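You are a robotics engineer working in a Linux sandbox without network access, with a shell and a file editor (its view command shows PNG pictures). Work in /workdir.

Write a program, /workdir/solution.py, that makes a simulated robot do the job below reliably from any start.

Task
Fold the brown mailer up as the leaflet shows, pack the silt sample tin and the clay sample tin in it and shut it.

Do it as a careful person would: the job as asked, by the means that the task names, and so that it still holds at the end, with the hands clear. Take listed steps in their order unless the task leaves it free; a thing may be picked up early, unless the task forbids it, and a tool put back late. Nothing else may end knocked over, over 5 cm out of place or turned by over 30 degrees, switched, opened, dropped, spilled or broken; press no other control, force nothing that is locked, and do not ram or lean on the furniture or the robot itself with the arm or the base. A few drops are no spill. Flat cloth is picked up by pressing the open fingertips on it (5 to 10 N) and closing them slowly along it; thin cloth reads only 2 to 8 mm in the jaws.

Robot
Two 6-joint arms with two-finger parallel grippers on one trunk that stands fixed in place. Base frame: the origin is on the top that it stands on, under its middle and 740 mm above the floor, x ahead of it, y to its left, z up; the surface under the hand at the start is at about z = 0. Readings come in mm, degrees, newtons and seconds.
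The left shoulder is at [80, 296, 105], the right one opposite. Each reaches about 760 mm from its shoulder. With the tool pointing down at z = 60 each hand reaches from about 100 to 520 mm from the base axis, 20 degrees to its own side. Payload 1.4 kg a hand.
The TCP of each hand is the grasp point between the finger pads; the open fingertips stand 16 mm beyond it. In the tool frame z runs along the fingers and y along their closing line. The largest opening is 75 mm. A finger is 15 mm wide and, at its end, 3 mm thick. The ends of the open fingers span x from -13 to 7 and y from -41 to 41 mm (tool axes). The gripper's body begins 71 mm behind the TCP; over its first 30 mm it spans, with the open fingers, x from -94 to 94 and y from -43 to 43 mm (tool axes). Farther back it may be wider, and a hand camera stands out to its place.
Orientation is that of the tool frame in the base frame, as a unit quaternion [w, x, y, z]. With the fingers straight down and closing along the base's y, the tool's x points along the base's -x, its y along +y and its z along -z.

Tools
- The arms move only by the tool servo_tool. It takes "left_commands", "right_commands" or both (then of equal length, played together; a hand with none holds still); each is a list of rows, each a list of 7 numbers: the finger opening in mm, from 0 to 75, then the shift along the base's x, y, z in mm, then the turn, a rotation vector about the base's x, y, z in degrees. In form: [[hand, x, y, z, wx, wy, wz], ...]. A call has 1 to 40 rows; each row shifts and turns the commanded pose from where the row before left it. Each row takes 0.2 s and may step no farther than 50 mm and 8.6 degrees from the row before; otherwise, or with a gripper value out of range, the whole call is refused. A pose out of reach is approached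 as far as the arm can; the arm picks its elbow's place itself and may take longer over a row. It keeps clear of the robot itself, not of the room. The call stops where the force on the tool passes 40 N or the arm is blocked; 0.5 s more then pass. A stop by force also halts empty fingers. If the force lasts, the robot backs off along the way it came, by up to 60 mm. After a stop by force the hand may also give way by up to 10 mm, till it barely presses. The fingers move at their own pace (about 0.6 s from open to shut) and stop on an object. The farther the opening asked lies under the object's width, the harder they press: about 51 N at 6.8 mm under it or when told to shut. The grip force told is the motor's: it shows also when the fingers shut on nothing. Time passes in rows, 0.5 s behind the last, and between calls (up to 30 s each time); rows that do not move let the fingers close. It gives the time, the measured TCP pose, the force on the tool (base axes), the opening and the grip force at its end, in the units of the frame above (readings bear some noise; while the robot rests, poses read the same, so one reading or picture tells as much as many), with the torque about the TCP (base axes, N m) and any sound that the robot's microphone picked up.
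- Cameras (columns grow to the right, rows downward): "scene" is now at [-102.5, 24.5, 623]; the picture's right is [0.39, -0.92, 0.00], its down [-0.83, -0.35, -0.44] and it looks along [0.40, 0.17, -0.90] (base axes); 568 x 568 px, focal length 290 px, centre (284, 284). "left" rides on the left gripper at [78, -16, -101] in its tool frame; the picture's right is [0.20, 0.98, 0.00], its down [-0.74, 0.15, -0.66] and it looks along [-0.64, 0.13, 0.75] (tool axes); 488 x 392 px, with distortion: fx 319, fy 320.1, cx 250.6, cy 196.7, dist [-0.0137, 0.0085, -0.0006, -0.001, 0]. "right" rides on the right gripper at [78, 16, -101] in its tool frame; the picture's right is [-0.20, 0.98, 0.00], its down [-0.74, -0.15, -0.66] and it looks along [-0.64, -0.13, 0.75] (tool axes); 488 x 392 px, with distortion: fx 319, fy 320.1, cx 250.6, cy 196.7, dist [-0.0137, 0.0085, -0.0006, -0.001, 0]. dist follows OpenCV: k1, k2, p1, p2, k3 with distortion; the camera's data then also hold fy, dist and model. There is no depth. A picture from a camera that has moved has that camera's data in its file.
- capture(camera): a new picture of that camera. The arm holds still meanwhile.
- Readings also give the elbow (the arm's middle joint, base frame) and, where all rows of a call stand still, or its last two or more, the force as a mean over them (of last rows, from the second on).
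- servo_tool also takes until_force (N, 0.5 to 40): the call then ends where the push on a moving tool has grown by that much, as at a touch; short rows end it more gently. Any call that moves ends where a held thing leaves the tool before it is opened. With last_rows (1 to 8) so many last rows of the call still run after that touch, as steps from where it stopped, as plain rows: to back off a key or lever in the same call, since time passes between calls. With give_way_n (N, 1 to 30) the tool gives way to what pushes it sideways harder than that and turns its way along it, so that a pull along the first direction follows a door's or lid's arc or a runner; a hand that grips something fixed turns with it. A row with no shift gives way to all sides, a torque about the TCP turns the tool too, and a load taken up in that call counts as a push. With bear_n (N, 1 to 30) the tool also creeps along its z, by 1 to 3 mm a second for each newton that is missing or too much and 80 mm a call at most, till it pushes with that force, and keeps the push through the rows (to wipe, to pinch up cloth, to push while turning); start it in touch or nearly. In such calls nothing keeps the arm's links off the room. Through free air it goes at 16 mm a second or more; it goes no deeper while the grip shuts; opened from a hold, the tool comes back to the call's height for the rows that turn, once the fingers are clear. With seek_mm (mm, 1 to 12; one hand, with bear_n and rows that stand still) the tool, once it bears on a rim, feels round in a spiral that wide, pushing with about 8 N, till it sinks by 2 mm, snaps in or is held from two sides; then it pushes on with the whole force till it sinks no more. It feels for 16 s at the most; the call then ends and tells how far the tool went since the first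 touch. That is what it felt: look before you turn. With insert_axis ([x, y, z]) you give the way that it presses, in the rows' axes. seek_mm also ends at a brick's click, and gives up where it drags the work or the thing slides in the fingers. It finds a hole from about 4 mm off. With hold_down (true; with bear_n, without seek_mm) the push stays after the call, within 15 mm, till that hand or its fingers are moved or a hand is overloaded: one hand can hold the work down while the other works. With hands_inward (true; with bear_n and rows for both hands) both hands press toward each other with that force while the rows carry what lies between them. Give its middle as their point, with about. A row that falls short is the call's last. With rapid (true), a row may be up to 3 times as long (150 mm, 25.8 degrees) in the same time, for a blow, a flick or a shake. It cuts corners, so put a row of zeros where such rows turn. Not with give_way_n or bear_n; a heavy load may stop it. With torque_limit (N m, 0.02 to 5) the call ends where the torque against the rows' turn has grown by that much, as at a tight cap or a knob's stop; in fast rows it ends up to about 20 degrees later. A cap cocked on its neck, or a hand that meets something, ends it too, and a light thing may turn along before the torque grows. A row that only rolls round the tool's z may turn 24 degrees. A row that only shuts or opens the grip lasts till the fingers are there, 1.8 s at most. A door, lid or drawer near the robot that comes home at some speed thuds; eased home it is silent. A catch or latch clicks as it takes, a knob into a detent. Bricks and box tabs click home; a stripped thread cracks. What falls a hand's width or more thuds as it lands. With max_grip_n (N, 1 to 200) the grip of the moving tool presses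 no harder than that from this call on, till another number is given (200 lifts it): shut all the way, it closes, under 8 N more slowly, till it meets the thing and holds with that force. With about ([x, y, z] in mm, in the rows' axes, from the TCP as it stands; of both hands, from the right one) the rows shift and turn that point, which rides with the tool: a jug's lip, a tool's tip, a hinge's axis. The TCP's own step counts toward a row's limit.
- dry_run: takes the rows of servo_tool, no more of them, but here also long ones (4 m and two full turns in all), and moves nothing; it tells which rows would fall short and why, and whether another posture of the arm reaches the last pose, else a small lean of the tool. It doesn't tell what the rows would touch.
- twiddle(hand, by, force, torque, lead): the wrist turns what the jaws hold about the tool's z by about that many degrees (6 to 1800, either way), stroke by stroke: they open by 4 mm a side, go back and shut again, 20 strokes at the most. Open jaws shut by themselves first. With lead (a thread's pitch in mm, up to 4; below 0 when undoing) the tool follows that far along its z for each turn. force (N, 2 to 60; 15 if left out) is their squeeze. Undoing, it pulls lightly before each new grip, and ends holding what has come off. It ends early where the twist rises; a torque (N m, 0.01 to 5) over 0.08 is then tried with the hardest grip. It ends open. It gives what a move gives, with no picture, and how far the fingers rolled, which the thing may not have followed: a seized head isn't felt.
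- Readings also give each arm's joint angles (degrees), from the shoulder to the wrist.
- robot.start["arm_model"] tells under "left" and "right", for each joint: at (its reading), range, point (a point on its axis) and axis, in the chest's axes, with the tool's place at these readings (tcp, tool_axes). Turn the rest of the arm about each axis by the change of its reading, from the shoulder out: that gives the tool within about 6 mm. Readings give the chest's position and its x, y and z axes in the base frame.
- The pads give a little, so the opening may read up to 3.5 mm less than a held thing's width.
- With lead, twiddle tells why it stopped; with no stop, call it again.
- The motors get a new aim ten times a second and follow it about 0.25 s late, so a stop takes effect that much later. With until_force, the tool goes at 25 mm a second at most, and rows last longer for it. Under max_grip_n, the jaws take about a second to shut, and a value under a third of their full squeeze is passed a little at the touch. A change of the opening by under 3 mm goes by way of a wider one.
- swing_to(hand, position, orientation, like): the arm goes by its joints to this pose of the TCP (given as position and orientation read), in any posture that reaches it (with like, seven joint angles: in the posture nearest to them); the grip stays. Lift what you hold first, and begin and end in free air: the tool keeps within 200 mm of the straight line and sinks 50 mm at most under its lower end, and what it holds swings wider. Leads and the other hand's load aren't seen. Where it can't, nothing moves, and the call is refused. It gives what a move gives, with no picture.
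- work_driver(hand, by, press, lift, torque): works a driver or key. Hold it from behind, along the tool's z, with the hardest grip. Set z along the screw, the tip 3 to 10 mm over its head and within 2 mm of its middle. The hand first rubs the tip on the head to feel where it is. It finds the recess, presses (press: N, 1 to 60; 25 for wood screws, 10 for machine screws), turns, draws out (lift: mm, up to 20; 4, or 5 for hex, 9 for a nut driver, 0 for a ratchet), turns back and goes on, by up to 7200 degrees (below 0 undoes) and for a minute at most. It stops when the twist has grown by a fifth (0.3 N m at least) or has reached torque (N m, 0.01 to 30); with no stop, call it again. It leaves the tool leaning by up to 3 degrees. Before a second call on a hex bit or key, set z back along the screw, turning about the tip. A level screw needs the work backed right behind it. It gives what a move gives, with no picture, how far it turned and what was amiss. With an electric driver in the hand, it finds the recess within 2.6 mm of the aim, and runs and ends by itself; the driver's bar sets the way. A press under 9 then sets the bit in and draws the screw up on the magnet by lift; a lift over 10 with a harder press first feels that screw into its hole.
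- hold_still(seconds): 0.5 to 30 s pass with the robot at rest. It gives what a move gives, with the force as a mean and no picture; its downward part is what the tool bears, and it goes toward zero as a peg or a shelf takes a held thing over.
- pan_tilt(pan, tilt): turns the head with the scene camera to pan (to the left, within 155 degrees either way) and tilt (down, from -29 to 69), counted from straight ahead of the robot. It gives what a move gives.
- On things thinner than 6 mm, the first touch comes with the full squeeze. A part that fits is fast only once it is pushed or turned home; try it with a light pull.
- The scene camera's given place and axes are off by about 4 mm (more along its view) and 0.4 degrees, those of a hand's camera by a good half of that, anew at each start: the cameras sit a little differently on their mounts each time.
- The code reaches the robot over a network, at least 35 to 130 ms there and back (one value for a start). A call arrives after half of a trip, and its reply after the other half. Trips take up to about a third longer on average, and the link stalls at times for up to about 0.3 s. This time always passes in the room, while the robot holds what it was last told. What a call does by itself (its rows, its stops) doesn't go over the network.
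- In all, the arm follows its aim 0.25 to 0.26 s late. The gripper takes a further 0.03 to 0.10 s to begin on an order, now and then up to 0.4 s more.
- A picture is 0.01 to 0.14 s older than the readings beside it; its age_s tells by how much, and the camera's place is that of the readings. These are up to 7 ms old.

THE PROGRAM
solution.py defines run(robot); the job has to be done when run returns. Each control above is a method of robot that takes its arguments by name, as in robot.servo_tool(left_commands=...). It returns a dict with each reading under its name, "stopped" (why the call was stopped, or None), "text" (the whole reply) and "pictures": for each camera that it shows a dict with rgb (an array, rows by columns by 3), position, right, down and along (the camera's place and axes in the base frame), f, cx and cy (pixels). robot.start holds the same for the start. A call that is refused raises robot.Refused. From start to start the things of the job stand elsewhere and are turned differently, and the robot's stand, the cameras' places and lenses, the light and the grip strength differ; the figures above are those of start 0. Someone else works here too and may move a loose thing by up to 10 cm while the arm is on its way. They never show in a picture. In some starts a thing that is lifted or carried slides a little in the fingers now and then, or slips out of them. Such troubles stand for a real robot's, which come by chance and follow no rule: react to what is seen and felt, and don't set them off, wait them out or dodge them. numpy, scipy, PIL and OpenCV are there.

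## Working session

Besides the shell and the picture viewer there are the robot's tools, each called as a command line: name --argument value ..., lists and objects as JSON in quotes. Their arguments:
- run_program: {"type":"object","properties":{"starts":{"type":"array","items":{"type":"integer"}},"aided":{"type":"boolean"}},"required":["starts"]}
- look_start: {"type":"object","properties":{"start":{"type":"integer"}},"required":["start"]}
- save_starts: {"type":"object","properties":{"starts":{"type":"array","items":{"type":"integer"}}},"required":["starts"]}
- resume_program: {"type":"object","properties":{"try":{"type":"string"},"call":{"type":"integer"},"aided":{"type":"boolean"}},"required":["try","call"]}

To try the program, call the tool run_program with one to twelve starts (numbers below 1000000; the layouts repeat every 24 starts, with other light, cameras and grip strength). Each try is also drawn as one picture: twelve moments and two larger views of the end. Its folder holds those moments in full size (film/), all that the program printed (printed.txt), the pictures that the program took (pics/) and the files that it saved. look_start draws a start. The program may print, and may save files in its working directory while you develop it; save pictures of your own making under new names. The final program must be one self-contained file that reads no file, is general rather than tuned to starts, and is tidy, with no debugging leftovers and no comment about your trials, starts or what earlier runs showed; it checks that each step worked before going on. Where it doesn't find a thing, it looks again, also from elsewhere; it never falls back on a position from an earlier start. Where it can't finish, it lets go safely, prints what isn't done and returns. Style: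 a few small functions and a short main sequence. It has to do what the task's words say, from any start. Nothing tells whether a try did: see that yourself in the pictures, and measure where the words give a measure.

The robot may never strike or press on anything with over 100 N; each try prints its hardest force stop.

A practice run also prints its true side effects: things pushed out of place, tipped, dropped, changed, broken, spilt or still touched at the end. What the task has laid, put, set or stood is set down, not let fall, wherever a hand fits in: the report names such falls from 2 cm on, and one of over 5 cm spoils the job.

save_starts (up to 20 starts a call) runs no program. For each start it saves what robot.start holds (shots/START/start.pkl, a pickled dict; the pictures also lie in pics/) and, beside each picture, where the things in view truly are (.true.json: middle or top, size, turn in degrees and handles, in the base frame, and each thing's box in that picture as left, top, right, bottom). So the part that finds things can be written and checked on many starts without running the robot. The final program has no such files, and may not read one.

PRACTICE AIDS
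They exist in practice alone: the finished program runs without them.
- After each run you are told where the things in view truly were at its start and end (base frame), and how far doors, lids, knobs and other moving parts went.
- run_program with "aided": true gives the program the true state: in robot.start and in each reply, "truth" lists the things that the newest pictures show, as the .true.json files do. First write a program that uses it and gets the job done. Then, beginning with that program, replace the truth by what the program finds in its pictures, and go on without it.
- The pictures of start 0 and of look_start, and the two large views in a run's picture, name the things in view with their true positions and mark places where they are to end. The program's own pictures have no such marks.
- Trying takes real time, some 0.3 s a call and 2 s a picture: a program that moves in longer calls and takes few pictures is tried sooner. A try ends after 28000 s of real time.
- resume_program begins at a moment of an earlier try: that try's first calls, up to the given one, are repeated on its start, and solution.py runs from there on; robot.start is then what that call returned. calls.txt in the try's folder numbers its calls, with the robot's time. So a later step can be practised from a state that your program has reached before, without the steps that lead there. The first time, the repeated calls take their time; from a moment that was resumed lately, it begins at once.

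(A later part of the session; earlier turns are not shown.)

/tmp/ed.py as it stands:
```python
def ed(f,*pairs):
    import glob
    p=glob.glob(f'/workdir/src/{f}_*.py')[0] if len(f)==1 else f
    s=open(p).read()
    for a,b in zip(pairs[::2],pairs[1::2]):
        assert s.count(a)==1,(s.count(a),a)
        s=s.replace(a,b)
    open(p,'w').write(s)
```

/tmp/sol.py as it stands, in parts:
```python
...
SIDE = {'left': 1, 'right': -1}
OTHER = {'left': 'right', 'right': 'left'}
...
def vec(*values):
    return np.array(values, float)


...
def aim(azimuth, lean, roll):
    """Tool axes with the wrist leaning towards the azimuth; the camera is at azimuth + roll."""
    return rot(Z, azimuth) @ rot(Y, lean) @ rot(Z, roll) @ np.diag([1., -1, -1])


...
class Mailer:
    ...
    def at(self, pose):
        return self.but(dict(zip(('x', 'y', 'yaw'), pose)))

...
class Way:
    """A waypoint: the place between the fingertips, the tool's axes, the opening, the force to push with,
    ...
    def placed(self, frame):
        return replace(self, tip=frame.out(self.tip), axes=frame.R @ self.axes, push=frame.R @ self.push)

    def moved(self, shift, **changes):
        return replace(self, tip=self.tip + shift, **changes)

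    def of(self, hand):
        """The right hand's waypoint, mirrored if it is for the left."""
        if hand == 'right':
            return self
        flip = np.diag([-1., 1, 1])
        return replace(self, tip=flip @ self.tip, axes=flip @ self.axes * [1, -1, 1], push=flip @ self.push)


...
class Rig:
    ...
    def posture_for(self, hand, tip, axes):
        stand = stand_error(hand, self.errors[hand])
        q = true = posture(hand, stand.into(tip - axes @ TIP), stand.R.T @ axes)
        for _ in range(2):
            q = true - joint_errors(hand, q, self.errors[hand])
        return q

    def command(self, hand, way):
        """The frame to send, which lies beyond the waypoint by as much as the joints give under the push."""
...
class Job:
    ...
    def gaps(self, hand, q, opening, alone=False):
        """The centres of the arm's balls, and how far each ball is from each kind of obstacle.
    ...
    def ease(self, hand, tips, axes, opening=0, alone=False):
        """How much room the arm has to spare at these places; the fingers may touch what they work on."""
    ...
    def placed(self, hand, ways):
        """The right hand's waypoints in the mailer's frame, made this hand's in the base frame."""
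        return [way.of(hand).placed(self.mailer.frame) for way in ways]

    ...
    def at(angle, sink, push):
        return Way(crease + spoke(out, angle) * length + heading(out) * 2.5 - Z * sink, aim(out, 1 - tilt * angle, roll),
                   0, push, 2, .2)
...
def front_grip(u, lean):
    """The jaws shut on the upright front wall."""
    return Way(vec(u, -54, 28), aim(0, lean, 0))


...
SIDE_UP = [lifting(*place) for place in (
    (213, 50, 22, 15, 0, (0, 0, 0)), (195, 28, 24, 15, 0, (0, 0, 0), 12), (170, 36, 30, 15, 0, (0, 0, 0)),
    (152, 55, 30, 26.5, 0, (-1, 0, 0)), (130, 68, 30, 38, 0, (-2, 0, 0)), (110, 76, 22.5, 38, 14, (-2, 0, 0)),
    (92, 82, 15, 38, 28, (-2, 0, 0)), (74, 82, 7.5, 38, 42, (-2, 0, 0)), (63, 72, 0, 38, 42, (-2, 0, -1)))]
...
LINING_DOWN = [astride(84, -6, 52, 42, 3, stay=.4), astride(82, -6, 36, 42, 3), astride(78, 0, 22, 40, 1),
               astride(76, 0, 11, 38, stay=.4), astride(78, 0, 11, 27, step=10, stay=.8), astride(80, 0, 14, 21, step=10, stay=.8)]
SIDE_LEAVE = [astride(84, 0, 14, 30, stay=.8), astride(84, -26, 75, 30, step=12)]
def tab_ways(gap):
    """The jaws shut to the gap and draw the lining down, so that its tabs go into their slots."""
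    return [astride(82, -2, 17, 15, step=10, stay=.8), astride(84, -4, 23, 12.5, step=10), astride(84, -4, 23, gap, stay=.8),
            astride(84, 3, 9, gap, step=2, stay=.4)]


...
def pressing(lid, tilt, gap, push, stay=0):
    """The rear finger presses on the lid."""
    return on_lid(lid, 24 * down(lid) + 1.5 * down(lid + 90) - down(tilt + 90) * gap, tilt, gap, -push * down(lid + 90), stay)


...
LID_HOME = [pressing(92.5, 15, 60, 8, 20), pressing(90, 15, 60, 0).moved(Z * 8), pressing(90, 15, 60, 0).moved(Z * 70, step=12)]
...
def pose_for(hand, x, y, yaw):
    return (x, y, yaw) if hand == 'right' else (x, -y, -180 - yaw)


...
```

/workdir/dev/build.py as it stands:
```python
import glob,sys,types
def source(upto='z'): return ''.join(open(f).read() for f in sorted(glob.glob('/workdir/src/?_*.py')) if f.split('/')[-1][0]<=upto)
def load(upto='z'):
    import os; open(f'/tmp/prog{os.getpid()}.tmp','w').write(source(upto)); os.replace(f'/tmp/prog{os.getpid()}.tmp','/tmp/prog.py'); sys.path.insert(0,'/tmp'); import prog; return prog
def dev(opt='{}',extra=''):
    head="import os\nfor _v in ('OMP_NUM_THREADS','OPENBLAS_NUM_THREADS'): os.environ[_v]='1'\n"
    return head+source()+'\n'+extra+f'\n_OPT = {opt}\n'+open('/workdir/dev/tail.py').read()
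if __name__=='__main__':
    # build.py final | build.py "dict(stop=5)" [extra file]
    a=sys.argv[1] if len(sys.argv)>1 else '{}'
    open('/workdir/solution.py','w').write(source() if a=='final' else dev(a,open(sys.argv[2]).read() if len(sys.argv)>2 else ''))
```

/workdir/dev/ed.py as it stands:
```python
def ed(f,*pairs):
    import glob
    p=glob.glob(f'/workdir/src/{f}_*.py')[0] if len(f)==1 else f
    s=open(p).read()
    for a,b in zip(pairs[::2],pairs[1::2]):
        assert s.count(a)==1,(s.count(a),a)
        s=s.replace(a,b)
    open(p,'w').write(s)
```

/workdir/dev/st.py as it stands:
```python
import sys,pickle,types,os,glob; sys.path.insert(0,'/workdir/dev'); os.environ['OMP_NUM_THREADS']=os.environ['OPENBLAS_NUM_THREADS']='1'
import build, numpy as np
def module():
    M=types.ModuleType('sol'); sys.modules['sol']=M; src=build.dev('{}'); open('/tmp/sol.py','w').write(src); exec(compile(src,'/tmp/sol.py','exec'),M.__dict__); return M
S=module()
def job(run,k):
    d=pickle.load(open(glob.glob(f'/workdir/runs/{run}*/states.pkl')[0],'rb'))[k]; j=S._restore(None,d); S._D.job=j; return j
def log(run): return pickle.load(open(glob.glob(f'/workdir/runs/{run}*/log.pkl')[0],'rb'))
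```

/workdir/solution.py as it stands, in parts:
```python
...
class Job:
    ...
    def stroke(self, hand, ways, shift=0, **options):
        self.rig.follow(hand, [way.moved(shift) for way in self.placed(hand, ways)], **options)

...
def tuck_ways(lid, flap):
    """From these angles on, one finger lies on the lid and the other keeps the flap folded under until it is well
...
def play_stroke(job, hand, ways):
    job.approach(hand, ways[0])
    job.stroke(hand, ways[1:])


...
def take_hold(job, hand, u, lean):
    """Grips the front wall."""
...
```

```bash
cd /workdir/dev; grep -A40 "== 16" ../runs/095_start142/trace.txt | cut -c1-250 | grep -v "  look\|leaflet (" ; grep -A14 "== 17" ../runs/091_start118/trace.txt ../runs/091_start117/trace.txt| cut -c1-250 | grep "stroke\|done"; cat > e1.py <<'E'
import st; S=st.S
from sol import *
j=st.job('095_start142',17); j.leaflet=None
print(j.mailer.pose)
for x in (215,160,145,135):
  m=j.mailer.at((x,-45,-94))
  for h in SIDE:
    ways=[w.of(h).placed(m.frame) for w in LID_HOME]
    j.mailer=m
    print(x,h,j.ease(h,np.array([w.tip for w in ways]),np.array([w.axes for w in ways]),60))
E
python3 e1.py
```

```text
680 == 16 shutting the lid
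684  read_lid [ 0.3 69.8] front=90 back=91 flap=66 lfea=90 lbea=90 lwi=95 lwa=90 lri=80 lli=99 rfea=90 rbea=90 rwi=96 rwa=90 rri=83 rli=96 @222,-46,-94
688    ! stroke<play_stroke<shut_lid<persist ['stopped in row 19 (right hand): the held thing left the tool; the commanded pose is now the measured one']
691  stroke play_stroke<shut_lid<persist r [  0.1 -56.6 117.1] F[-0.6 -0.8  1.1] g60.4 front=89 back=91 lid=90 flap=90 lfea=90 lbea=90 lwi=95 lwa=90 lri=81 lli=99 rfea=90 rbea=90 rwi=96 rwa=90 rri=83 rli=96 @210,-48,-94
698  read_lid [93.7 81. ] front=89 back=91 lid=90 flap=90 lfea=90 lbea=90 lwi=95 lwa=90 lri=81 lli=99 rfea=90 rbea=90 rwi=96 rwa=90 rri=83 rli=96 @210,-48,-94
701 == done 16 clock 1332 cpu 3 front=89 back=91 lid=90 flap=90 lfea=90 lbea=90 lwi=95 lwa=90 lri=81 lli=99 rfea=90 rbea=90 rwi=96 rwa=90 rri=83 rli=96 @210,-48,-94
701 == 17 putting the leaflet back
705  stroke play_stroke<put_leaflet_back<p r [ 0.5  6.  87.2] F[-0.1 -0.5  1.6] g60.0 front=89 back=91 lid=86 flap=93 lfea=90 lbea=90 lwi=95 lwa=90 lri=81 lli=99 rfea=90 rbea=90 rwi=96 rwa=90 rri=83 rli=96 @210,-48,-94
717 == done 17 clock 1361 cpu 3 front=89 back=91 lid=86 flap=93 lfea=90 lbea=90 lwi=95 lwa=90 lri=81 lli=99 rfea=90 rbea=90 rwi=96 rwa=90 rri=83 rli=96 @210,-48,-94
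../runs/091_start118/trace.txt-784   look 0.91 err [-3.8 -0.1  0.7] back 92  approach<play_stroke<put_leaflet_back<pe
../runs/091_start118/trace.txt-785  stroke play_stroke<put_leaflet_back<p r [-2.6  6.5 88.4] F[0.4 0.  0.4] g60.2 front=89 back=91 lid=90 flap=89 lfea=90 lbea=90 lwi=97 lwa=90 lri=82 lli=97 rfea=90 rbea=90 rwi=97 rwa=90 rri=83 rli=97 @213,-43,-94
../runs/091_start118/trace.txt-796 == done 17 clock 1470 cpu 2 front=89 back=91 lid=90 flap=89 lfea=90 lbea=90 lwi=97 lwa=90 lri=82 lli=97 rfea=90 rbea=90 rwi=97 rwa=90 rri=83 rli=97 @213,-43,-94
../runs/091_start117/trace.txt-672   look 0.89 err [-8.7  2.4 -0.7] back 93  approach<play_stroke<put_leaflet_back<pe
../runs/091_start117/trace.txt-673  stroke play_stroke<put_leaflet_back<p r [ 1.8  7.  86.5] F[-0.3 -0.8  1.1] g60.1 front=91 back=91 lid=54 flap=28 lfea=90 lbea=90 lwi=96 lwa=90 lri=80 lli=99 rfea=90 rbea=90 rwi=94 rwa=90 rri=80 rli=100 @237,-49,-90
../runs/091_start117/trace.txt-684 == done 17 clock 1394 cpu 2 front=91 back=91 lid=54 flap=28 lfea=90 lbea=90 lwi=96 lwa=90 lri=80 lli=99 rfea=90 rbea=90 rwi=94 rwa=90 rri=80 rli=100 @237,-49,-90
[202.5 -44.4 -93.3]
215 left [61.7 69.4 61.4]
215 right [61.7 66.3 58.5]
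160 left [17.4 20.7 49.7]
160 right [10.3 14.3 44.3]
145 left [ 5.3  9.1 36.3]
145 right [-4.   1.1 29.6]
135 left [-2.   2.3 27.7]
135 right [-13.2  -7.1  19.9]
```

```bash
cd /workdir/dev; cat > e1.py <<'E'
import st; S=st.S
from sol import *
j=st.job('095_start142',17); j.leaflet=None
for tilt in (0,-10,-20):
 for x in (145,125):
  m=j.mailer.at((x,-45,-94))
  for h in SIDE:
    W=[pressing(92.5, tilt, 0, 8, 20), pressing(90, tilt, 0, 0).moved(Z * 8), pressing(90, tilt, 0, 0).moved(Z * 70, step=12)]
    ways=[w.of(h).placed(m.frame) for w in W]
    j.mailer=m
    print(tilt,x,h,j.ease(h,np.array([w.tip for w in ways]),np.array([w.axes for w in ways]),0), W[0].tip)
m=j.mailer.at((203,-45,-94)); j.mailer=m
for lean in (0,10,20):
  for h in SIDE:
    W=[Way(vec(0, v, z), aim(90, lean, 180), 60, step=10) for v, z in ((78, 90), (78, 14), (-10, 14), (5, 14), (5, 90))]
    ways=[w.of(h).placed(m.frame) for w in W]
    print(lean,h,j.ease(h,np.array([w.tip for w in ways]),np.array([w.axes for w in ways]),60))
print(aim(-90,0,0),aim(90,0,180),aim(90,20,180))
j=st.job('095_start142',11)
for x in (225,215,205):
  for h in SIDE:
    j.mailer=j.mailer.at(pose_for(h,x,0,-62)); g=j.placed(OTHER[h],[front_grip(40,30)])[0]; j.rig.sent[OTHER[h]]=j.rig.command(OTHER[h],g); j.rig.gap[OTHER[h]]=0
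    W=j.placed(h,SIDE_UP+LINING_DOWN+tab_ways(9)+SIDE_LEAVE)
    print(x,h,np.array([j.gaps(h,j.rig.posture_for(h,w.tip,w.axes),w.gap)[1][:,1].min() for w in W]).round())
E
python3 e1.py
```

```text
0 145 left [62.3 61.2 38.6] [  0.  -26.7  54.4]
0 145 right [64.8 70.9 41.4] [  0.  -26.7  54.4]
0 125 left [50.7 57.1 39.4] [  0.  -26.7  54.4]
0 125 right [48.  55.1 41.5] [  0.  -26.7  54.4]
-10 145 left [50.7 48.9 27.9] [  0.  -26.7  54.4]
-10 145 right [59.5 71.  34.4] [  0.  -26.7  54.4]
-10 125 left [55.7 54.  31.2] [  0.  -26.7  54.4]
-10 125 right [56.2 59.6 36.9] [  0.  -26.7  54.4]
-20 145 left [42.2 39.3 14.8] [  0.  -26.7  54.4]
-20 145 right [50.  61.5 24.7] [  0.  -26.7  54.4]
-20 125 left [50.  47.5 20.7] [  0.  -26.7  54.4]
-20 125 right [50.  60.1 29.4] [  0.  -26.7  54.4]
0 left [ 9.7 35.  23.4 22.4 19.9]
0 right [35.3 35.  23.4 22.4 43.5]
10 left [-30.4  31.3  13.2  14.9  11.3]
10 right [11.1 43.1 13.2 14.9 27.8]
20 left [-75.2  -8.    3.1  11.9 -12.6]
20 right [-14.7  32.7   3.1  11.9  10.2]
[[ 0. -1.  0.]
 [-1. -0.  0.]
 [ 0.  0. -1.]] [[-0. -1.  0.]
 [-1.  0.  0.]
 [ 0.  0. -1.]] [[-0.  -1.  -0. ]
 [-0.9  0.  -0.3]
 [ 0.3 -0.  -0.9]]
225 left [196. 182. 165. 143. 115.  90.  68.  41.  11.   3.  -3.  -6.  -7.  -5.  -3.  -2.  -1.  -1.   3.   1.   7.]
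225 right [194. 182. 165. 142. 115.  90.  68.  45.  18.  14.  12.  11.  11.  13.  15.  16.  16.  16.  21.  19.  11.]
215 left [196. 182. 165. 143. 115.  90.  67.  40.  10.   2.  -4.  -7.  -8.  -6.  -4.  -3.  -2.  -2.   2.   0.   5.]
215 right [194. 182. 165. 142. 115.  90.  68.  45.  18.  14.  11.  11.  10.  12.  14.  15.  15.  15.  21.  18.  10.]
205 left [196. 182. 165. 143. 115.  90.  67.  40.   8.   0.  -6.  -8.  -9.  -7.  -5.  -4.  -3.  -3.   2.  -1.   3.]
205 right [194. 182. 165. 142. 115.  90.  68.  45.  17.  13.  10.  10.  10.  12.  13.  14.  15.  15.  20.  18.   8.]
```

```bash
cd /workdir/dev; python3 - <<'E'
from ed import ed
ed('g', "LID_HOME = [pressing(92.5, 15, 60, 8, 20), pressing(90, 15, 60, 0).moved(Z * 8), pressing(90, 15, 60, 0).moved(Z * 70, step=12)]",
'''def home_ways(tilt, gap):
    """Comes down on the lid and presses it home."""
    shut = pressing(90, tilt, gap, 0)
    return [shut.moved(Z * 70), pressing(92.5, tilt, gap, 8, 20), shut.moved(Z * 8), shut.moved(Z * 70, step=12)]''')
ed('h', "        play_stroke(job, 'right', (tuck_ways(lid, flap) if lid < 68 else LID_HOME[-1:]) + LID_HOME)\n",
"        above, *home = home_ways(15, 60)\n        play_stroke(job, 'right', (tuck_ways(lid, flap) if lid < 68 else [above]) + home)\n",
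"            play_stroke(job, 'right', LID_HOME[-1:] + LID_HOME)\n", "            play_stroke(job, 'right', home_ways(0, 0))\n",
"    job.stroke(holder, [replace(take_hold(job, holder, 40, 30), push=-15 * Z)])", "    job.stroke(holder, [replace(take_hold(job, holder, 43, 30), push=-15 * Z)])")
E
grep -n LID_HOME ../src/*; (python3 mock2.py "dict()" 22 > /tmp/o1.txt 2>&1 & sleep 2; python3 mock2.py "dict()" 0 > /tmp/o2.txt 2>&1; wait); cat /tmp/o1.txt /tmp/o2.txt | cut -c1-250; for s in 22 0; do echo "# $s"; grep -E "MOCK|no route|TROUBLE" /tmp/trace$s.txt | cut -c1-130 | head -12; done; cat build.py; python3 build.py final; wc ../solution.py
```

```text
# 22 ALL OK 1062.5999999999997 
   pics 112 cpu 36 pushes 5
# 0 ALL OK 914.2 
   pics 103 cpu 32 pushes 2
# 22
1   MOCK left servo_tool<travel<park<survey<persist {'wall': -5}
54   MOCK left servo_tool<slide_leaflet<make_room<persist {'leaf': -12}
55   MOCK left servo_tool<slide_leaflet<make_room<persist {'leaf': -46}
56   MOCK left servo_tool<slide_leaflet<make_room<persist {'leaf': -25}
286   MOCK right servo_tool<stroke<roll_side_in<lock_side<persist {'other': 5}
311   MOCK left servo_tool<stroke<roll_side_in<lock_side<persist {'other': 5}
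421   MOCK left servo_tool<slide_leaflet<put_leaflet_back<persist {'leaf': -12}
422   MOCK left servo_tool<slide_leaflet<put_leaflet_back<persist {'leaf': -11}
423   MOCK left servo_tool<slide_leaflet<put_leaflet_back<persist {'leaf': -25}
# 0
4   MOCK right servo_tool<travel<park<survey<persist {'wall': -66}
256   MOCK right servo_tool<stroke<roll_side_in<lock_side<persist {'other': 5}
281   MOCK left servo_tool<stroke<roll_side_in<lock_side<persist {'other': 5}
import glob,sys,types
def source(upto='z'): return ''.join(open(f).read() for f in sorted(glob.glob('/workdir/src/?_*.py')) if f.split('/')[-1][0]<=upto)
def load(upto='z'):
    import os; open(f'/tmp/prog{os.getpid()}.tmp','w').write(source(upto)); os.replace(f'/tmp/prog{os.getpid()}.tmp','/tmp/prog.py'); sys.path.insert(0,'/tmp'); import prog; return prog
def dev(opt='{}',extra=''):
    head="import os\nfor _v in ('OMP_NUM_THREADS','OPENBLAS_NUM_THREADS'): os.environ[_v]='1'\n"
    return head+source()+'\n'+extra+f'\n_OPT = {opt}\n'+open('/workdir/dev/tail.py').read()
if __name__=='__main__':
    # build.py final | build.py "dict(stop=5)" [extra file]
    a=sys.argv[1] if len(sys.argv)>1 else '{}'
    open('/workdir/solution.py','w').write(source() if a=='final' else dev(a,open(sys.argv[2]).read() if len(sys.argv)>2 else ''))
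  2128  12815 100064 ../solution.py
```

run_program --starts '[144,147,149,155,163,166,145,146,148,150,151,152]' --aided false

```text
start 144: the program ran to its end; ended at 1188 s after 639 calls; force stops 0; side effects: none; picture: runs/098_start144/film.png
truly, at the start (base frame, mm): brown mailer middle [136.0, 154.0, 2.0], turned -89.0 degrees; silt sample tin middle [117.0, 486.0, 12.0], turned 150.0 degrees; brown mailer inside top [140.0, 154.0, 3.0], turned -89.0 degrees; clay sample tin middle [338.0, -176.0, 12.0], turned 123.0 degrees; brown mailer tuck flap middle [374.0, 158.0, 2.0], turned to -0.0 degrees (shut 90.0, open 0.0); brown mailer left lid wing middle [297.0, 253.0, 2.0], turned to 0.0 degrees (shut 90.0, open 0.0); brown mailer lid middle [298.0, 156.0, 2.0], turned to -0.0 degrees (shut 90.0, open 0.0); mailer leaflet middle [517.0, 105.0, 133.0], turned -80.0 degrees; brown mailer left back ear middle [215.0, 263.0, 2.0], turned to 0.0 degrees (shut 90.0, open 0.0); brown mailer back wall middle [218.0, 155.0, 2.0], turned to -0.0 degrees (shut 90.0, open 0.0); brown mailer right lid wing middle [300.0, 59.0, 2.0], turned to 0.0 degrees (shut 90.0, open 0.0); brown mailer right back ear middle [218.0, 46.0, 2.0], turned to 0.0 degrees (shut 90.0, open 0.0); brown mailer left outer wall middle [134.0, 270.0, 2.0], turned to -0.0 degrees (shut 90.0, open 0.0); brown mailer left wall top middle [134.0, 300.0, 2.0], turned to 0.0 degrees (shut 90.0, open 0.0); brown mailer right outer wall middle [138.0, 38.0, 2.0], turned to -0.0 degrees (shut 90.0, open 0.0); brown mailer right wall top middle [139.0, 7.0, 2.0], turned to 0.0 degrees (shut 90.0, open 0.0)
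truly, at the end (base frame, mm): silt sample tin middle [209.0, -70.0, 15.0], turned -85.0 degrees; brown mailer right wall top middle [208.0, -126.0, 57.0], turned to 79.7 degrees (shut 90.0, open 0.0); brown mailer right inner wall middle [208.0, -122.0, 31.0], turned to 99.4 degrees (shut 90.0, open 0.0); brown mailer left wall top middle [221.0, 44.0, 57.0], turned to 80.0 degrees (shut 90.0, open 0.0); mailer leaflet middle [517.0, 105.0, 133.0], turned -80.0 degrees; brown mailer lid middle [215.0, -41.0, 55.0], turned to 90.2 degrees (shut 90.0, open 0.0); brown mailer left inner wall middle [221.0, 40.0, 31.0], turned to 99.1 degrees (shut 90.0, open 0.0); brown mailer front wall middle [160.0, -37.0, 29.0], turned to 89.0 degrees (shut 90.0, open 0.0)
truly, parts that move: brown mailer tuck flap turns from 90 (shut) to 0 (open) degrees: -0 at the start, -0.2 to 130.5 on the way, 89.3 at the end; brown mailer left lid wing turns from 90 (shut) to 0 (open) degrees: 0 at the start, -0.2 to 163.1 on the way, 96.9 at the end; brown mailer lid turns from 90 (shut) to 0 (open) degrees: -0 at the start, -9 to 91.2 on the way, 90.2 at the end; brown mailer left back ear turns from 90 (shut) to 0 (open) degrees: 0 at the start, -70.7 to 155.4 on the way, 89.5 at the end; brown mailer back wall turns from 90 (shut) to 0 (open) degrees: -0 at the start, -0 to 158 on the way, 91.4 at the end; brown mailer right lid wing turns from 90 (shut) to 0 (open) degrees: 0 at the start, -33.5 to 162.6 on the way, 95.9 at the end; brown mailer right back ear turns from 90 (shut) to 0 (open) degrees: 0 at the start, -67.2 to 159.9 on the way, 89.7 at the end; brown mailer left outer wall turns from 90 (shut) to 0 (open) degrees: -0 at the start, -0.1 to 90.7 on the way, 89.6 at the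 end
The mailer is folded, packed and shut.

start 147: the program ran to its end; ended at 1437 s after 775 calls; force stops 0; side effects: none; picture: runs/098_start147/film.png
truly, at the start (base frame, mm): brown mailer middle [132.0, 124.0, 2.0], turned 99.0 degrees; silt sample tin middle [77.0, -143.0, 12.0], turned 152.0 degrees; brown mailer inside top [128.0, 123.0, 3.0], turned 99.0 degrees; clay sample tin middle [155.0, 450.0, 12.0], turned -6.0 degrees; brown mailer right front ear middle [195.0, 243.0, 2.0], turned to -0.0 degrees (shut 90.0, open 0.0); brown mailer front wall middle [213.0, 136.0, 2.0], turned to 0.0 degrees (shut 90.0, open 0.0); brown mailer right outer wall middle [115.0, 238.0, 2.0], turned to -0.0 degrees (shut 90.0, open 0.0); brown mailer right wall top middle [110.0, 269.0, 2.0], turned to 0.0 degrees (shut 90.0, open 0.0); brown mailer right inner wall middle [105.0, 299.0, 2.0], turned to 0.0 degrees (shut 90.0, open 0.0); brown mailer left front ear middle [228.0, 29.0, 2.0], turned to -0.0 degrees (shut 90.0, open 0.0); brown mailer left inner wall middle [160.0, -51.0, 2.0], turned to 0.0 degrees (shut 90.0, open 0.0); brown mailer left wall top middle [155.0, -21.0, 2.0], turned to 0.0 degrees (shut 90.0, open 0.0); brown mailer right back ear middle [36.0, 219.0, 2.0], turned to 0.0 degrees (shut 90.0, open 0.0); brown mailer left outer wall middle [150.0, 9.0, 2.0], turned to -0.0 degrees (shut 90.0, open 0.0); brown mailer back wall middle [52.0, 111.0, 2.0], turned to -0.0 degrees (shut 90.0, open 0.0)
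truly, at the end (base frame, mm): clay sample tin middle [194.0, -70.0, 15.0], turned 110.0 degrees; brown mailer right wall top middle [193.0, -125.0, 57.0], turned to 81.8 degrees (shut 90.0, open 0.0); brown mailer right inner wall middle [193.0, -121.0, 31.0], turned to 97.4 degrees (shut 90.0, open 0.0); brown mailer left wall top middle [207.0, 45.0, 57.0], turned to 84.0 degrees (shut 90.0, open 0.0); brown mailer lid middle [200.0, -40.0, 55.0], turned to 90.2 degrees (shut 90.0, open 0.0); brown mailer left inner wall middle [207.0, 42.0, 30.0], turned to 95.3 degrees (shut 90.0, open 0.0); brown mailer front wall middle [146.0, -35.0, 29.0], turned to 89.0 degrees (shut 90.0, open 0.0)
truly, parts that move: brown mailer right front ear turns from 90 (shut) to 0 (open) degrees: -0 at the start, -59.8 to 90.1 on the way, 89.5 at the end; brown mailer front wall turns from 90 (shut) to 0 (open) degrees: 0 at the start, -0.2 to 155.1 on the way, 89 at the end; brown mailer right outer wall turns from 90 (shut) to 0 (open) degrees: -0 at the start, -0 to 90.5 on the way, 89.5 at the end; brown mailer right wall top turns from 90 (shut) to 0 (open) degrees: 0 at the start, -0.1 to 86.4 on the way, 81.8 at the end; brown mailer right inner wall turns from 90 (shut) to 0 (open) degrees: 0 at the start, 0 to 109.5 on the way, 97.4 at the end; brown mailer left front ear turns from 90 (shut) to 0 (open) degrees: -0 at the start, -32.9 to 90.6 on the way, 89.5 at the end; brown mailer left inner wall turns from 90 (shut) to 0 (open) degrees: 0 at the start, 0 to 102.1 on the way, 95.3 at the end; brown mailer left wall top turns from 90 (shut) to 0 (open) degrees: 0 at the start, -0.9 to 84.2 on the way, 84 at the end
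The mailer is folded, packed and shut.

start 149: the program ran to its end; ended at 1261 s after 691 calls; force stops 1, the hardest at 46 N; side effects: none; picture: runs/098_start149/film.png
truly, at the start (base frame, mm): brown mailer middle [248.0, -348.0, 2.0], turned -75.0 degrees; silt sample tin middle [40.0, 87.0, 12.0], turned 22.0 degrees; brown mailer inside top [251.0, -347.0, 3.0], turned -75.0 degrees; clay sample tin middle [434.0, -499.0, 12.0], turned -161.0 degrees; brown mailer right front ear middle [198.0, -473.0, 2.0], turned to -0.0 degrees (shut 90.0, open 0.0); brown mailer right wall top middle [286.0, -490.0, 2.0], turned to 0.0 degrees (shut 90.0, open 0.0); brown mailer right inner wall middle [293.0, -519.0, 2.0], turned to 0.0 degrees (shut 90.0, open 0.0); brown mailer right outer wall middle [278.0, -460.0, 2.0], turned to -0.0 degrees (shut 90.0, open 0.0); brown mailer front wall middle [169.0, -369.0, 2.0], turned to 0.0 degrees (shut 90.0, open 0.0); brown mailer right back ear middle [353.0, -432.0, 2.0], turned to 0.0 degrees (shut 90.0, open 0.0); brown mailer back wall middle [326.0, -327.0, 2.0], turned to -0.0 degrees (shut 90.0, open 0.0); brown mailer left front ear middle [142.0, -264.0, 2.0], turned to -0.0 degrees (shut 90.0, open 0.0); brown mailer right lid wing middle [429.0, -400.0, 2.0], turned to 0.0 degrees (shut 90.0, open 0.0); brown mailer left outer wall middle [218.0, -236.0, 2.0], turned to -0.0 degrees (shut 90.0, open 0.0); mailer leaflet middle [543.0, -94.0, 133.0], turned -51.0 degrees; brown mailer left wall top middle [210.0, -206.0, 2.0], turned to 0.0 degrees (shut 90.0, open 0.0)
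truly, at the end (base frame, mm): silt sample tin middle [209.0, -72.0, 15.0], turned -64.0 degrees; brown mailer right wall top middle [208.0, -130.0, 57.0], turned to 79.5 degrees (shut 90.0, open 0.0); brown mailer right inner wall middle [208.0, -127.0, 31.0], turned to 99.7 degrees (shut 90.0, open 0.0); brown mailer left wall top middle [222.0, 39.0, 57.0], turned to 81.3 degrees (shut 90.0, open 0.0); brown mailer lid middle [215.0, -45.0, 56.0], turned to 89.6 degrees (shut 90.0, open 0.0); brown mailer left outer wall middle [222.0, 43.0, 29.0], turned to 89.6 degrees (shut 90.0, open 0.0); brown mailer left inner wall middle [221.0, 36.0, 31.0], turned to 97.9 degrees (shut 90.0, open 0.0); mailer leaflet middle [554.0, -104.0, 133.0], turned -52.0 degrees; brown mailer front wall middle [160.0, -41.0, 29.0], turned to 89.0 degrees (shut 90.0, open 0.0)
truly, parts that move: brown mailer right front ear turns from 90 (shut) to 0 (open) degrees: -0 at the start, -43.8 to 160.4 on the way, 89.5 at the end; brown mailer right wall top turns from 90 (shut) to 0 (open) degrees: 0 at the start, 0 to 85.3 on the way, 79.5 at the end; brown mailer right inner wall turns from 90 (shut) to 0 (open) degrees: 0 at the start, 0 to 112 on the way, 99.7 at the end; brown mailer right outer wall turns from 90 (shut) to 0 (open) degrees: -0 at the start, -0 to 90.7 on the way, 89.6 at the end; brown mailer front wall turns from 90 (shut) to 0 (open) degrees: 0 at the start, 0 to 150.6 on the way, 89 at the end; brown mailer right back ear turns from 90 (shut) to 0 (open) degrees: 0 at the start, -26.7 to 152.2 on the way, 89.4 at the end; brown mailer back wall turns from 90 (shut) to 0 (open) degrees: -0 at the start, -0 to 147.3 on the way, 91.4 at the end; brown mailer left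 front ear turns from 90 (shut) to 0 (open) degrees: -0 at the start, -43.8 to 152.7 on the way, 89.5 at the end
The mailer is folded, packed and shut.

start 155: the program ran to its end; ended at 1206 s after 638 calls; force stops 0; side effects: none; picture: runs/098_start155/film.png
truly, at the start (base frame, mm): brown mailer middle [132.0, -129.0, 2.0], turned -105.0 degrees; silt sample tin middle [270.0, 89.0, 12.0], turned -100.0 degrees; brown mailer inside top [136.0, -130.0, 3.0], turned -105.0 degrees; clay sample tin middle [105.0, -484.0, 12.0], turned -59.0 degrees; brown mailer tuck flap middle [362.0, -189.0, 2.0], turned to -0.0 degrees (shut 90.0, open 0.0); brown mailer right lid wing middle [264.0, -264.0, 2.0], turned to 0.0 degrees (shut 90.0, open 0.0); brown mailer lid middle [288.0, -170.0, 2.0], turned to -0.0 degrees (shut 90.0, open 0.0); brown mailer right back ear middle [182.0, -254.0, 2.0], turned to 0.0 degrees (shut 90.0, open 0.0); brown mailer left lid wing middle [313.0, -76.0, 2.0], turned to 0.0 degrees (shut 90.0, open 0.0); brown mailer back wall middle [211.0, -150.0, 2.0], turned to -0.0 degrees (shut 90.0, open 0.0); mailer leaflet middle [498.0, -23.0, 133.0], turned -78.0 degrees; brown mailer left back ear middle [237.0, -44.0, 2.0], turned to 0.0 degrees (shut 90.0, open 0.0); brown mailer right outer wall middle [102.0, -241.0, 2.0], turned to -0.0 degrees (shut 90.0, open 0.0); brown mailer right wall top middle [95.0, -271.0, 2.0], turned to 0.0 degrees (shut 90.0, open 0.0); brown mailer right inner wall middle [87.0, -300.0, 2.0], turned to 0.0 degrees (shut 90.0, open 0.0); brown mailer left inner wall middle [177.0, 42.0, 2.0], turned to 0.0 degrees (shut 90.0, open 0.0)
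truly, at the end (base frame, mm): silt sample tin middle [207.0, -78.0, 15.0], turned -34.0 degrees; brown mailer right wall top middle [205.0, -133.0, 57.0], turned to 81.3 degrees (shut 90.0, open 0.0); brown mailer right inner wall middle [205.0, -129.0, 31.0], turned to 97.9 degrees (shut 90.0, open 0.0); brown mailer lid middle [211.0, -48.0, 54.0], turned to 90.8 degrees (shut 90.0, open 0.0); brown mailer left wall top middle [217.0, 37.0, 57.0], turned to 81.3 degrees (shut 90.0, open 0.0); brown mailer left outer wall middle [217.0, 40.0, 29.0], turned to 89.6 degrees (shut 90.0, open 0.0); brown mailer left inner wall middle [217.0, 33.0, 31.0], turned to 97.9 degrees (shut 90.0, open 0.0); brown mailer front wall middle [157.0, -44.0, 29.0], turned to 89.0 degrees (shut 90.0, open 0.0); mailer leaflet middle [498.0, -23.0, 133.0], turned -78.0 degrees
truly, parts that move: brown mailer tuck flap turns from 90 (shut) to 0 (open) degrees: -0 at the start, -0 to 135.4 on the way, 88.7 at the end; brown mailer right lid wing turns from 90 (shut) to 0 (open) degrees: 0 at the start, -34.1 to 164.8 on the way, 95.5 at the end; brown mailer lid turns from 90 (shut) to 0 (open) degrees: -0 at the start, -8 to 91.1 on the way, 90.8 at the end; brown mailer right back ear turns from 90 (shut) to 0 (open) degrees: 0 at the start, -63.1 to 155.1 on the way, 89.5 at the end; brown mailer left lid wing turns from 90 (shut) to 0 (open) degrees: 0 at the start, -0.2 to 162.2 on the way, 96.3 at the end; brown mailer back wall turns from 90 (shut) to 0 (open) degrees: -0 at the start, -0 to 157.6 on the way, 91.4 at the end; brown mailer left back ear turns from 90 (shut) to 0 (open) degrees: 0 at the start, -63.1 to 158.9 on the way, 89.5 at the end; brown mailer right outer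 wall turns from 90 (shut) to 0 (open) degrees: -0 at the start, -0 to 90.5 on the way, 89.6 at the end
The mailer is folded, packed and shut.

start 163: the program ran to its end; ended at 167 s after 112 calls; force stops 0; side effects: none; picture: runs/098_start163/film.png
truly, at the start (base frame, mm): brown mailer middle [146.0, 71.0, 2.0], turned 103.0 degrees; silt sample tin middle [2.0, -144.0, 12.0], turned -56.0 degrees; brown mailer inside top [142.0, 70.0, 3.0], turned 103.0 degrees; clay sample tin middle [217.0, 324.0, 12.0], turned -33.0 degrees; brown mailer right front ear middle [200.0, 194.0, 2.0], turned to -0.0 degrees (shut 90.0, open 0.0); brown mailer front wall middle [225.0, 89.0, 2.0], turned to 0.0 degrees (shut 90.0, open 0.0); brown mailer left inner wall middle [184.0, -102.0, 2.0], turned to 0.0 degrees (shut 90.0, open 0.0); brown mailer right inner wall middle [107.0, 244.0, 2.0], turned to 0.0 degrees (shut 90.0, open 0.0); brown mailer right wall top middle [114.0, 214.0, 2.0], turned to 0.0 degrees (shut 90.0, open 0.0); brown mailer right outer wall middle [120.0, 184.0, 2.0], turned to -0.0 degrees (shut 90.0, open 0.0); brown mailer left wall top middle [178.0, -72.0, 2.0], turned to 0.0 degrees (shut 90.0, open 0.0); brown mailer left front ear middle [248.0, -17.0, 2.0], turned to -0.0 degrees (shut 90.0, open 0.0); brown mailer left outer wall middle [171.0, -42.0, 2.0], turned to -0.0 degrees (shut 90.0, open 0.0); brown mailer right back ear middle [44.0, 159.0, 2.0], turned to 0.0 degrees (shut 90.0, open 0.0); brown mailer left back ear middle [91.0, -53.0, 2.0], turned to 0.0 degrees (shut 90.0, open 0.0); brown mailer back wall middle [66.0, 53.0, 2.0], turned to -0.0 degrees (shut 90.0, open 0.0)
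truly, at the end (base frame, mm): brown mailer middle [145.0, 71.0, 2.0], turned 103.0 degrees; silt sample tin middle [208.0, -413.0, 12.0], turned -131.0 degrees; brown mailer inside top [142.0, 70.0, 3.0], turned 103.0 degrees; clay sample tin middle [217.0, 324.0, 12.0], turned -33.0 degrees; brown mailer right front ear middle [200.0, 194.0, 2.0], turned to 0.0 degrees (shut 90.0, open 0.0); brown mailer front wall middle [225.0, 89.0, 2.0], turned to -0.0 degrees (shut 90.0, open 0.0); brown mailer left inner wall middle [184.0, -102.0, 2.0], turned to 0.3 degrees (shut 90.0, open 0.0); brown mailer right wall top middle [113.0, 214.0, 2.0], turned to -0.0 degrees (shut 90.0, open 0.0); brown mailer right outer wall middle [120.0, 184.0, 2.0], turned to 0.0 degrees (shut 90.0, open 0.0); brown mailer right inner wall middle [107.0, 244.0, 2.0], turned to -0.0 degrees (shut 90.0, open 0.0); brown mailer left wall top middle [178.0, -72.0, 2.0], turned to -0.3 degrees (shut 90.0, open 0.0); brown mailer left front ear middle [247.0, -17.0, 2.0], turned to -0.0 degrees (shut 90.0, open 0.0); brown mailer left outer wall middle [171.0, -42.0, 2.0], turned to -0.0 degrees (shut 90.0, open 0.0); brown mailer right back ear middle [44.0, 159.0, 2.0], turned to 0.0 degrees (shut 90.0, open 0.0); brown mailer left back ear middle [91.0, -52.0, 2.0], turned to 0.0 degrees (shut 90.0, open 0.0); brown mailer back wall middle [66.0, 53.0, 2.0], turned to 0.0 degrees (shut 90.0, open 0.0)
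truly, parts that move: brown mailer right front ear turns from 90 (shut) to 0 (open) degrees: -0 at the start, -0 to -0 on the way, 0 at the end; brown mailer front wall turns from 90 (shut) to 0 (open) degrees: 0 at the start, 0 to 0 on the way, -0 at the end; brown mailer left inner wall turns from 90 (shut) to 0 (open) degrees: 0 at the start, 0 to 0.3 on the way, 0.3 at the end; brown mailer right inner wall turns from 90 (shut) to 0 (open) degrees: 0 at the start, 0 to 0 on the way, -0 at the end; brown mailer right wall top turns from 90 (shut) to 0 (open) degrees: 0 at the start, 0 to 0 on the way, -0 at the end; brown mailer right outer wall turns from 90 (shut) to 0 (open) degrees: -0 at the start, -0 to -0 on the way, 0 at the end; brown mailer left wall top turns from 90 (shut) to 0 (open) degrees: 0 at the start, -0.3 to 0 on the way, -0.3 at the end; brown mailer left front ear turns from 90 (shut) to 0 (open) degrees: -0 at the start, -0 to -0 on the way, -0 at the end
Stopped because a sample tin cannot be moved aside. Not done: moving the tins aside, moving the leaflet aside, laying the blank ready, learning the arms there, lifting the lid, raising the front wall, raising the back wall, folding the right ears, folding the left ears, locking the right side, locking the left side, packing the tins, folding the flap and right wing, folding the left wing, shutting the lid, putting the leaflet back

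start 166: the program ran to its end; ended at 1370 s after 717 calls; force stops 0; side effects: none; picture: runs/098_start166/film.png
truly, at the start (base frame, mm): brown mailer middle [232.0, -369.0, 2.0], turned -23.0 degrees; silt sample tin middle [132.0, -67.0, 12.0], turned -123.0 degrees; brown mailer inside top [234.0, -365.0, 3.0], turned -23.0 degrees; clay sample tin middle [582.0, -493.0, 12.0], turned -166.0 degrees; brown mailer front wall middle [200.0, -443.0, 2.0], turned to 0.0 degrees (shut 90.0, open 0.0); brown mailer right front ear middle [300.0, -485.0, 2.0], turned to -0.0 degrees (shut 90.0, open 0.0); brown mailer right outer wall middle [339.0, -415.0, 2.0], turned to -0.0 degrees (shut 90.0, open 0.0); brown mailer left outer wall middle [126.0, -323.0, 2.0], turned to -0.0 degrees (shut 90.0, open 0.0); brown mailer right wall top middle [367.0, -427.0, 2.0], turned to 0.0 degrees (shut 90.0, open 0.0); brown mailer right inner wall middle [395.0, -439.0, 2.0], turned to 0.0 degrees (shut 90.0, open 0.0); brown mailer left inner wall middle [69.0, -298.0, 2.0], turned to 0.0 degrees (shut 90.0, open 0.0); brown mailer back wall middle [264.0, -294.0, 2.0], turned to -0.0 degrees (shut 90.0, open 0.0); brown mailer right back ear middle [363.0, -338.0, 2.0], turned to 0.0 degrees (shut 90.0, open 0.0); brown mailer left back ear middle [164.0, -252.0, 2.0], turned to 0.0 degrees (shut 90.0, open 0.0); mailer leaflet middle [487.0, -66.0, 133.0], turned -45.0 degrees; brown mailer lid middle [296.0, -220.0, 2.0], turned to -0.0 degrees (shut 90.0, open 0.0)
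truly, at the end (base frame, mm): silt sample tin middle [141.0, -74.0, 15.0], turned -56.0 degrees; brown mailer right wall top middle [137.0, -126.0, 57.0], turned to 83.3 degrees (shut 90.0, open 0.0); brown mailer right outer wall middle [137.0, -130.0, 29.0], turned to 89.5 degrees (shut 90.0, open 0.0); mailer leaflet middle [497.0, -75.0, 133.0], turned -46.0 degrees; brown mailer right inner wall middle [137.0, -123.0, 30.0], turned to 95.9 degrees (shut 90.0, open 0.0); brown mailer left wall top middle [149.0, 44.0, 57.0], turned to 81.5 degrees (shut 90.0, open 0.0); brown mailer lid middle [143.0, -41.0, 60.0], turned to 84.7 degrees (shut 90.0, open 0.0); brown mailer left inner wall middle [148.0, 40.0, 31.0], turned to 97.6 degrees (shut 90.0, open 0.0); brown mailer tuck flap middle [91.0, -38.0, 40.0], turned to 94.4 degrees (shut 90.0, open 0.0); brown mailer front wall middle [88.0, -38.0, 29.0], turned to 89.0 degrees (shut 90.0, open 0.0)
truly, parts that move: brown mailer front wall turns from 90 (shut) to 0 (open) degrees: 0 at the start, -0.1 to 158.1 on the way, 89 at the end; brown mailer right front ear turns from 90 (shut) to 0 (open) degrees: -0 at the start, -69.5 to 91.9 on the way, 89.5 at the end; brown mailer right outer wall turns from 90 (shut) to 0 (open) degrees: -0 at the start, -0.2 to 90.5 on the way, 89.5 at the end; brown mailer left outer wall turns from 90 (shut) to 0 (open) degrees: -0 at the start, -0.1 to 90.6 on the way, 89.5 at the end; brown mailer right wall top turns from 90 (shut) to 0 (open) degrees: 0 at the start, 0 to 96 on the way, 83.3 at the end; brown mailer right inner wall turns from 90 (shut) to 0 (open) degrees: 0 at the start, 0 to 107.1 on the way, 95.9 at the end; brown mailer left inner wall turns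 from 90 (shut) to 0 (open) degrees: 0 at the start, 0 to 106.5 on the way, 97.6 at the end; brown mailer back wall turns from 90 (shut) to 0 (open) degrees: -0 at the start, -0 to 158.2 on the way, 91.4 at the end
The mailer is folded, packed and shut.

start 145: the program ran to its end; ended at 1311 s after 715 calls; force stops 0; side effects: none; picture: runs/098_start145/film.png
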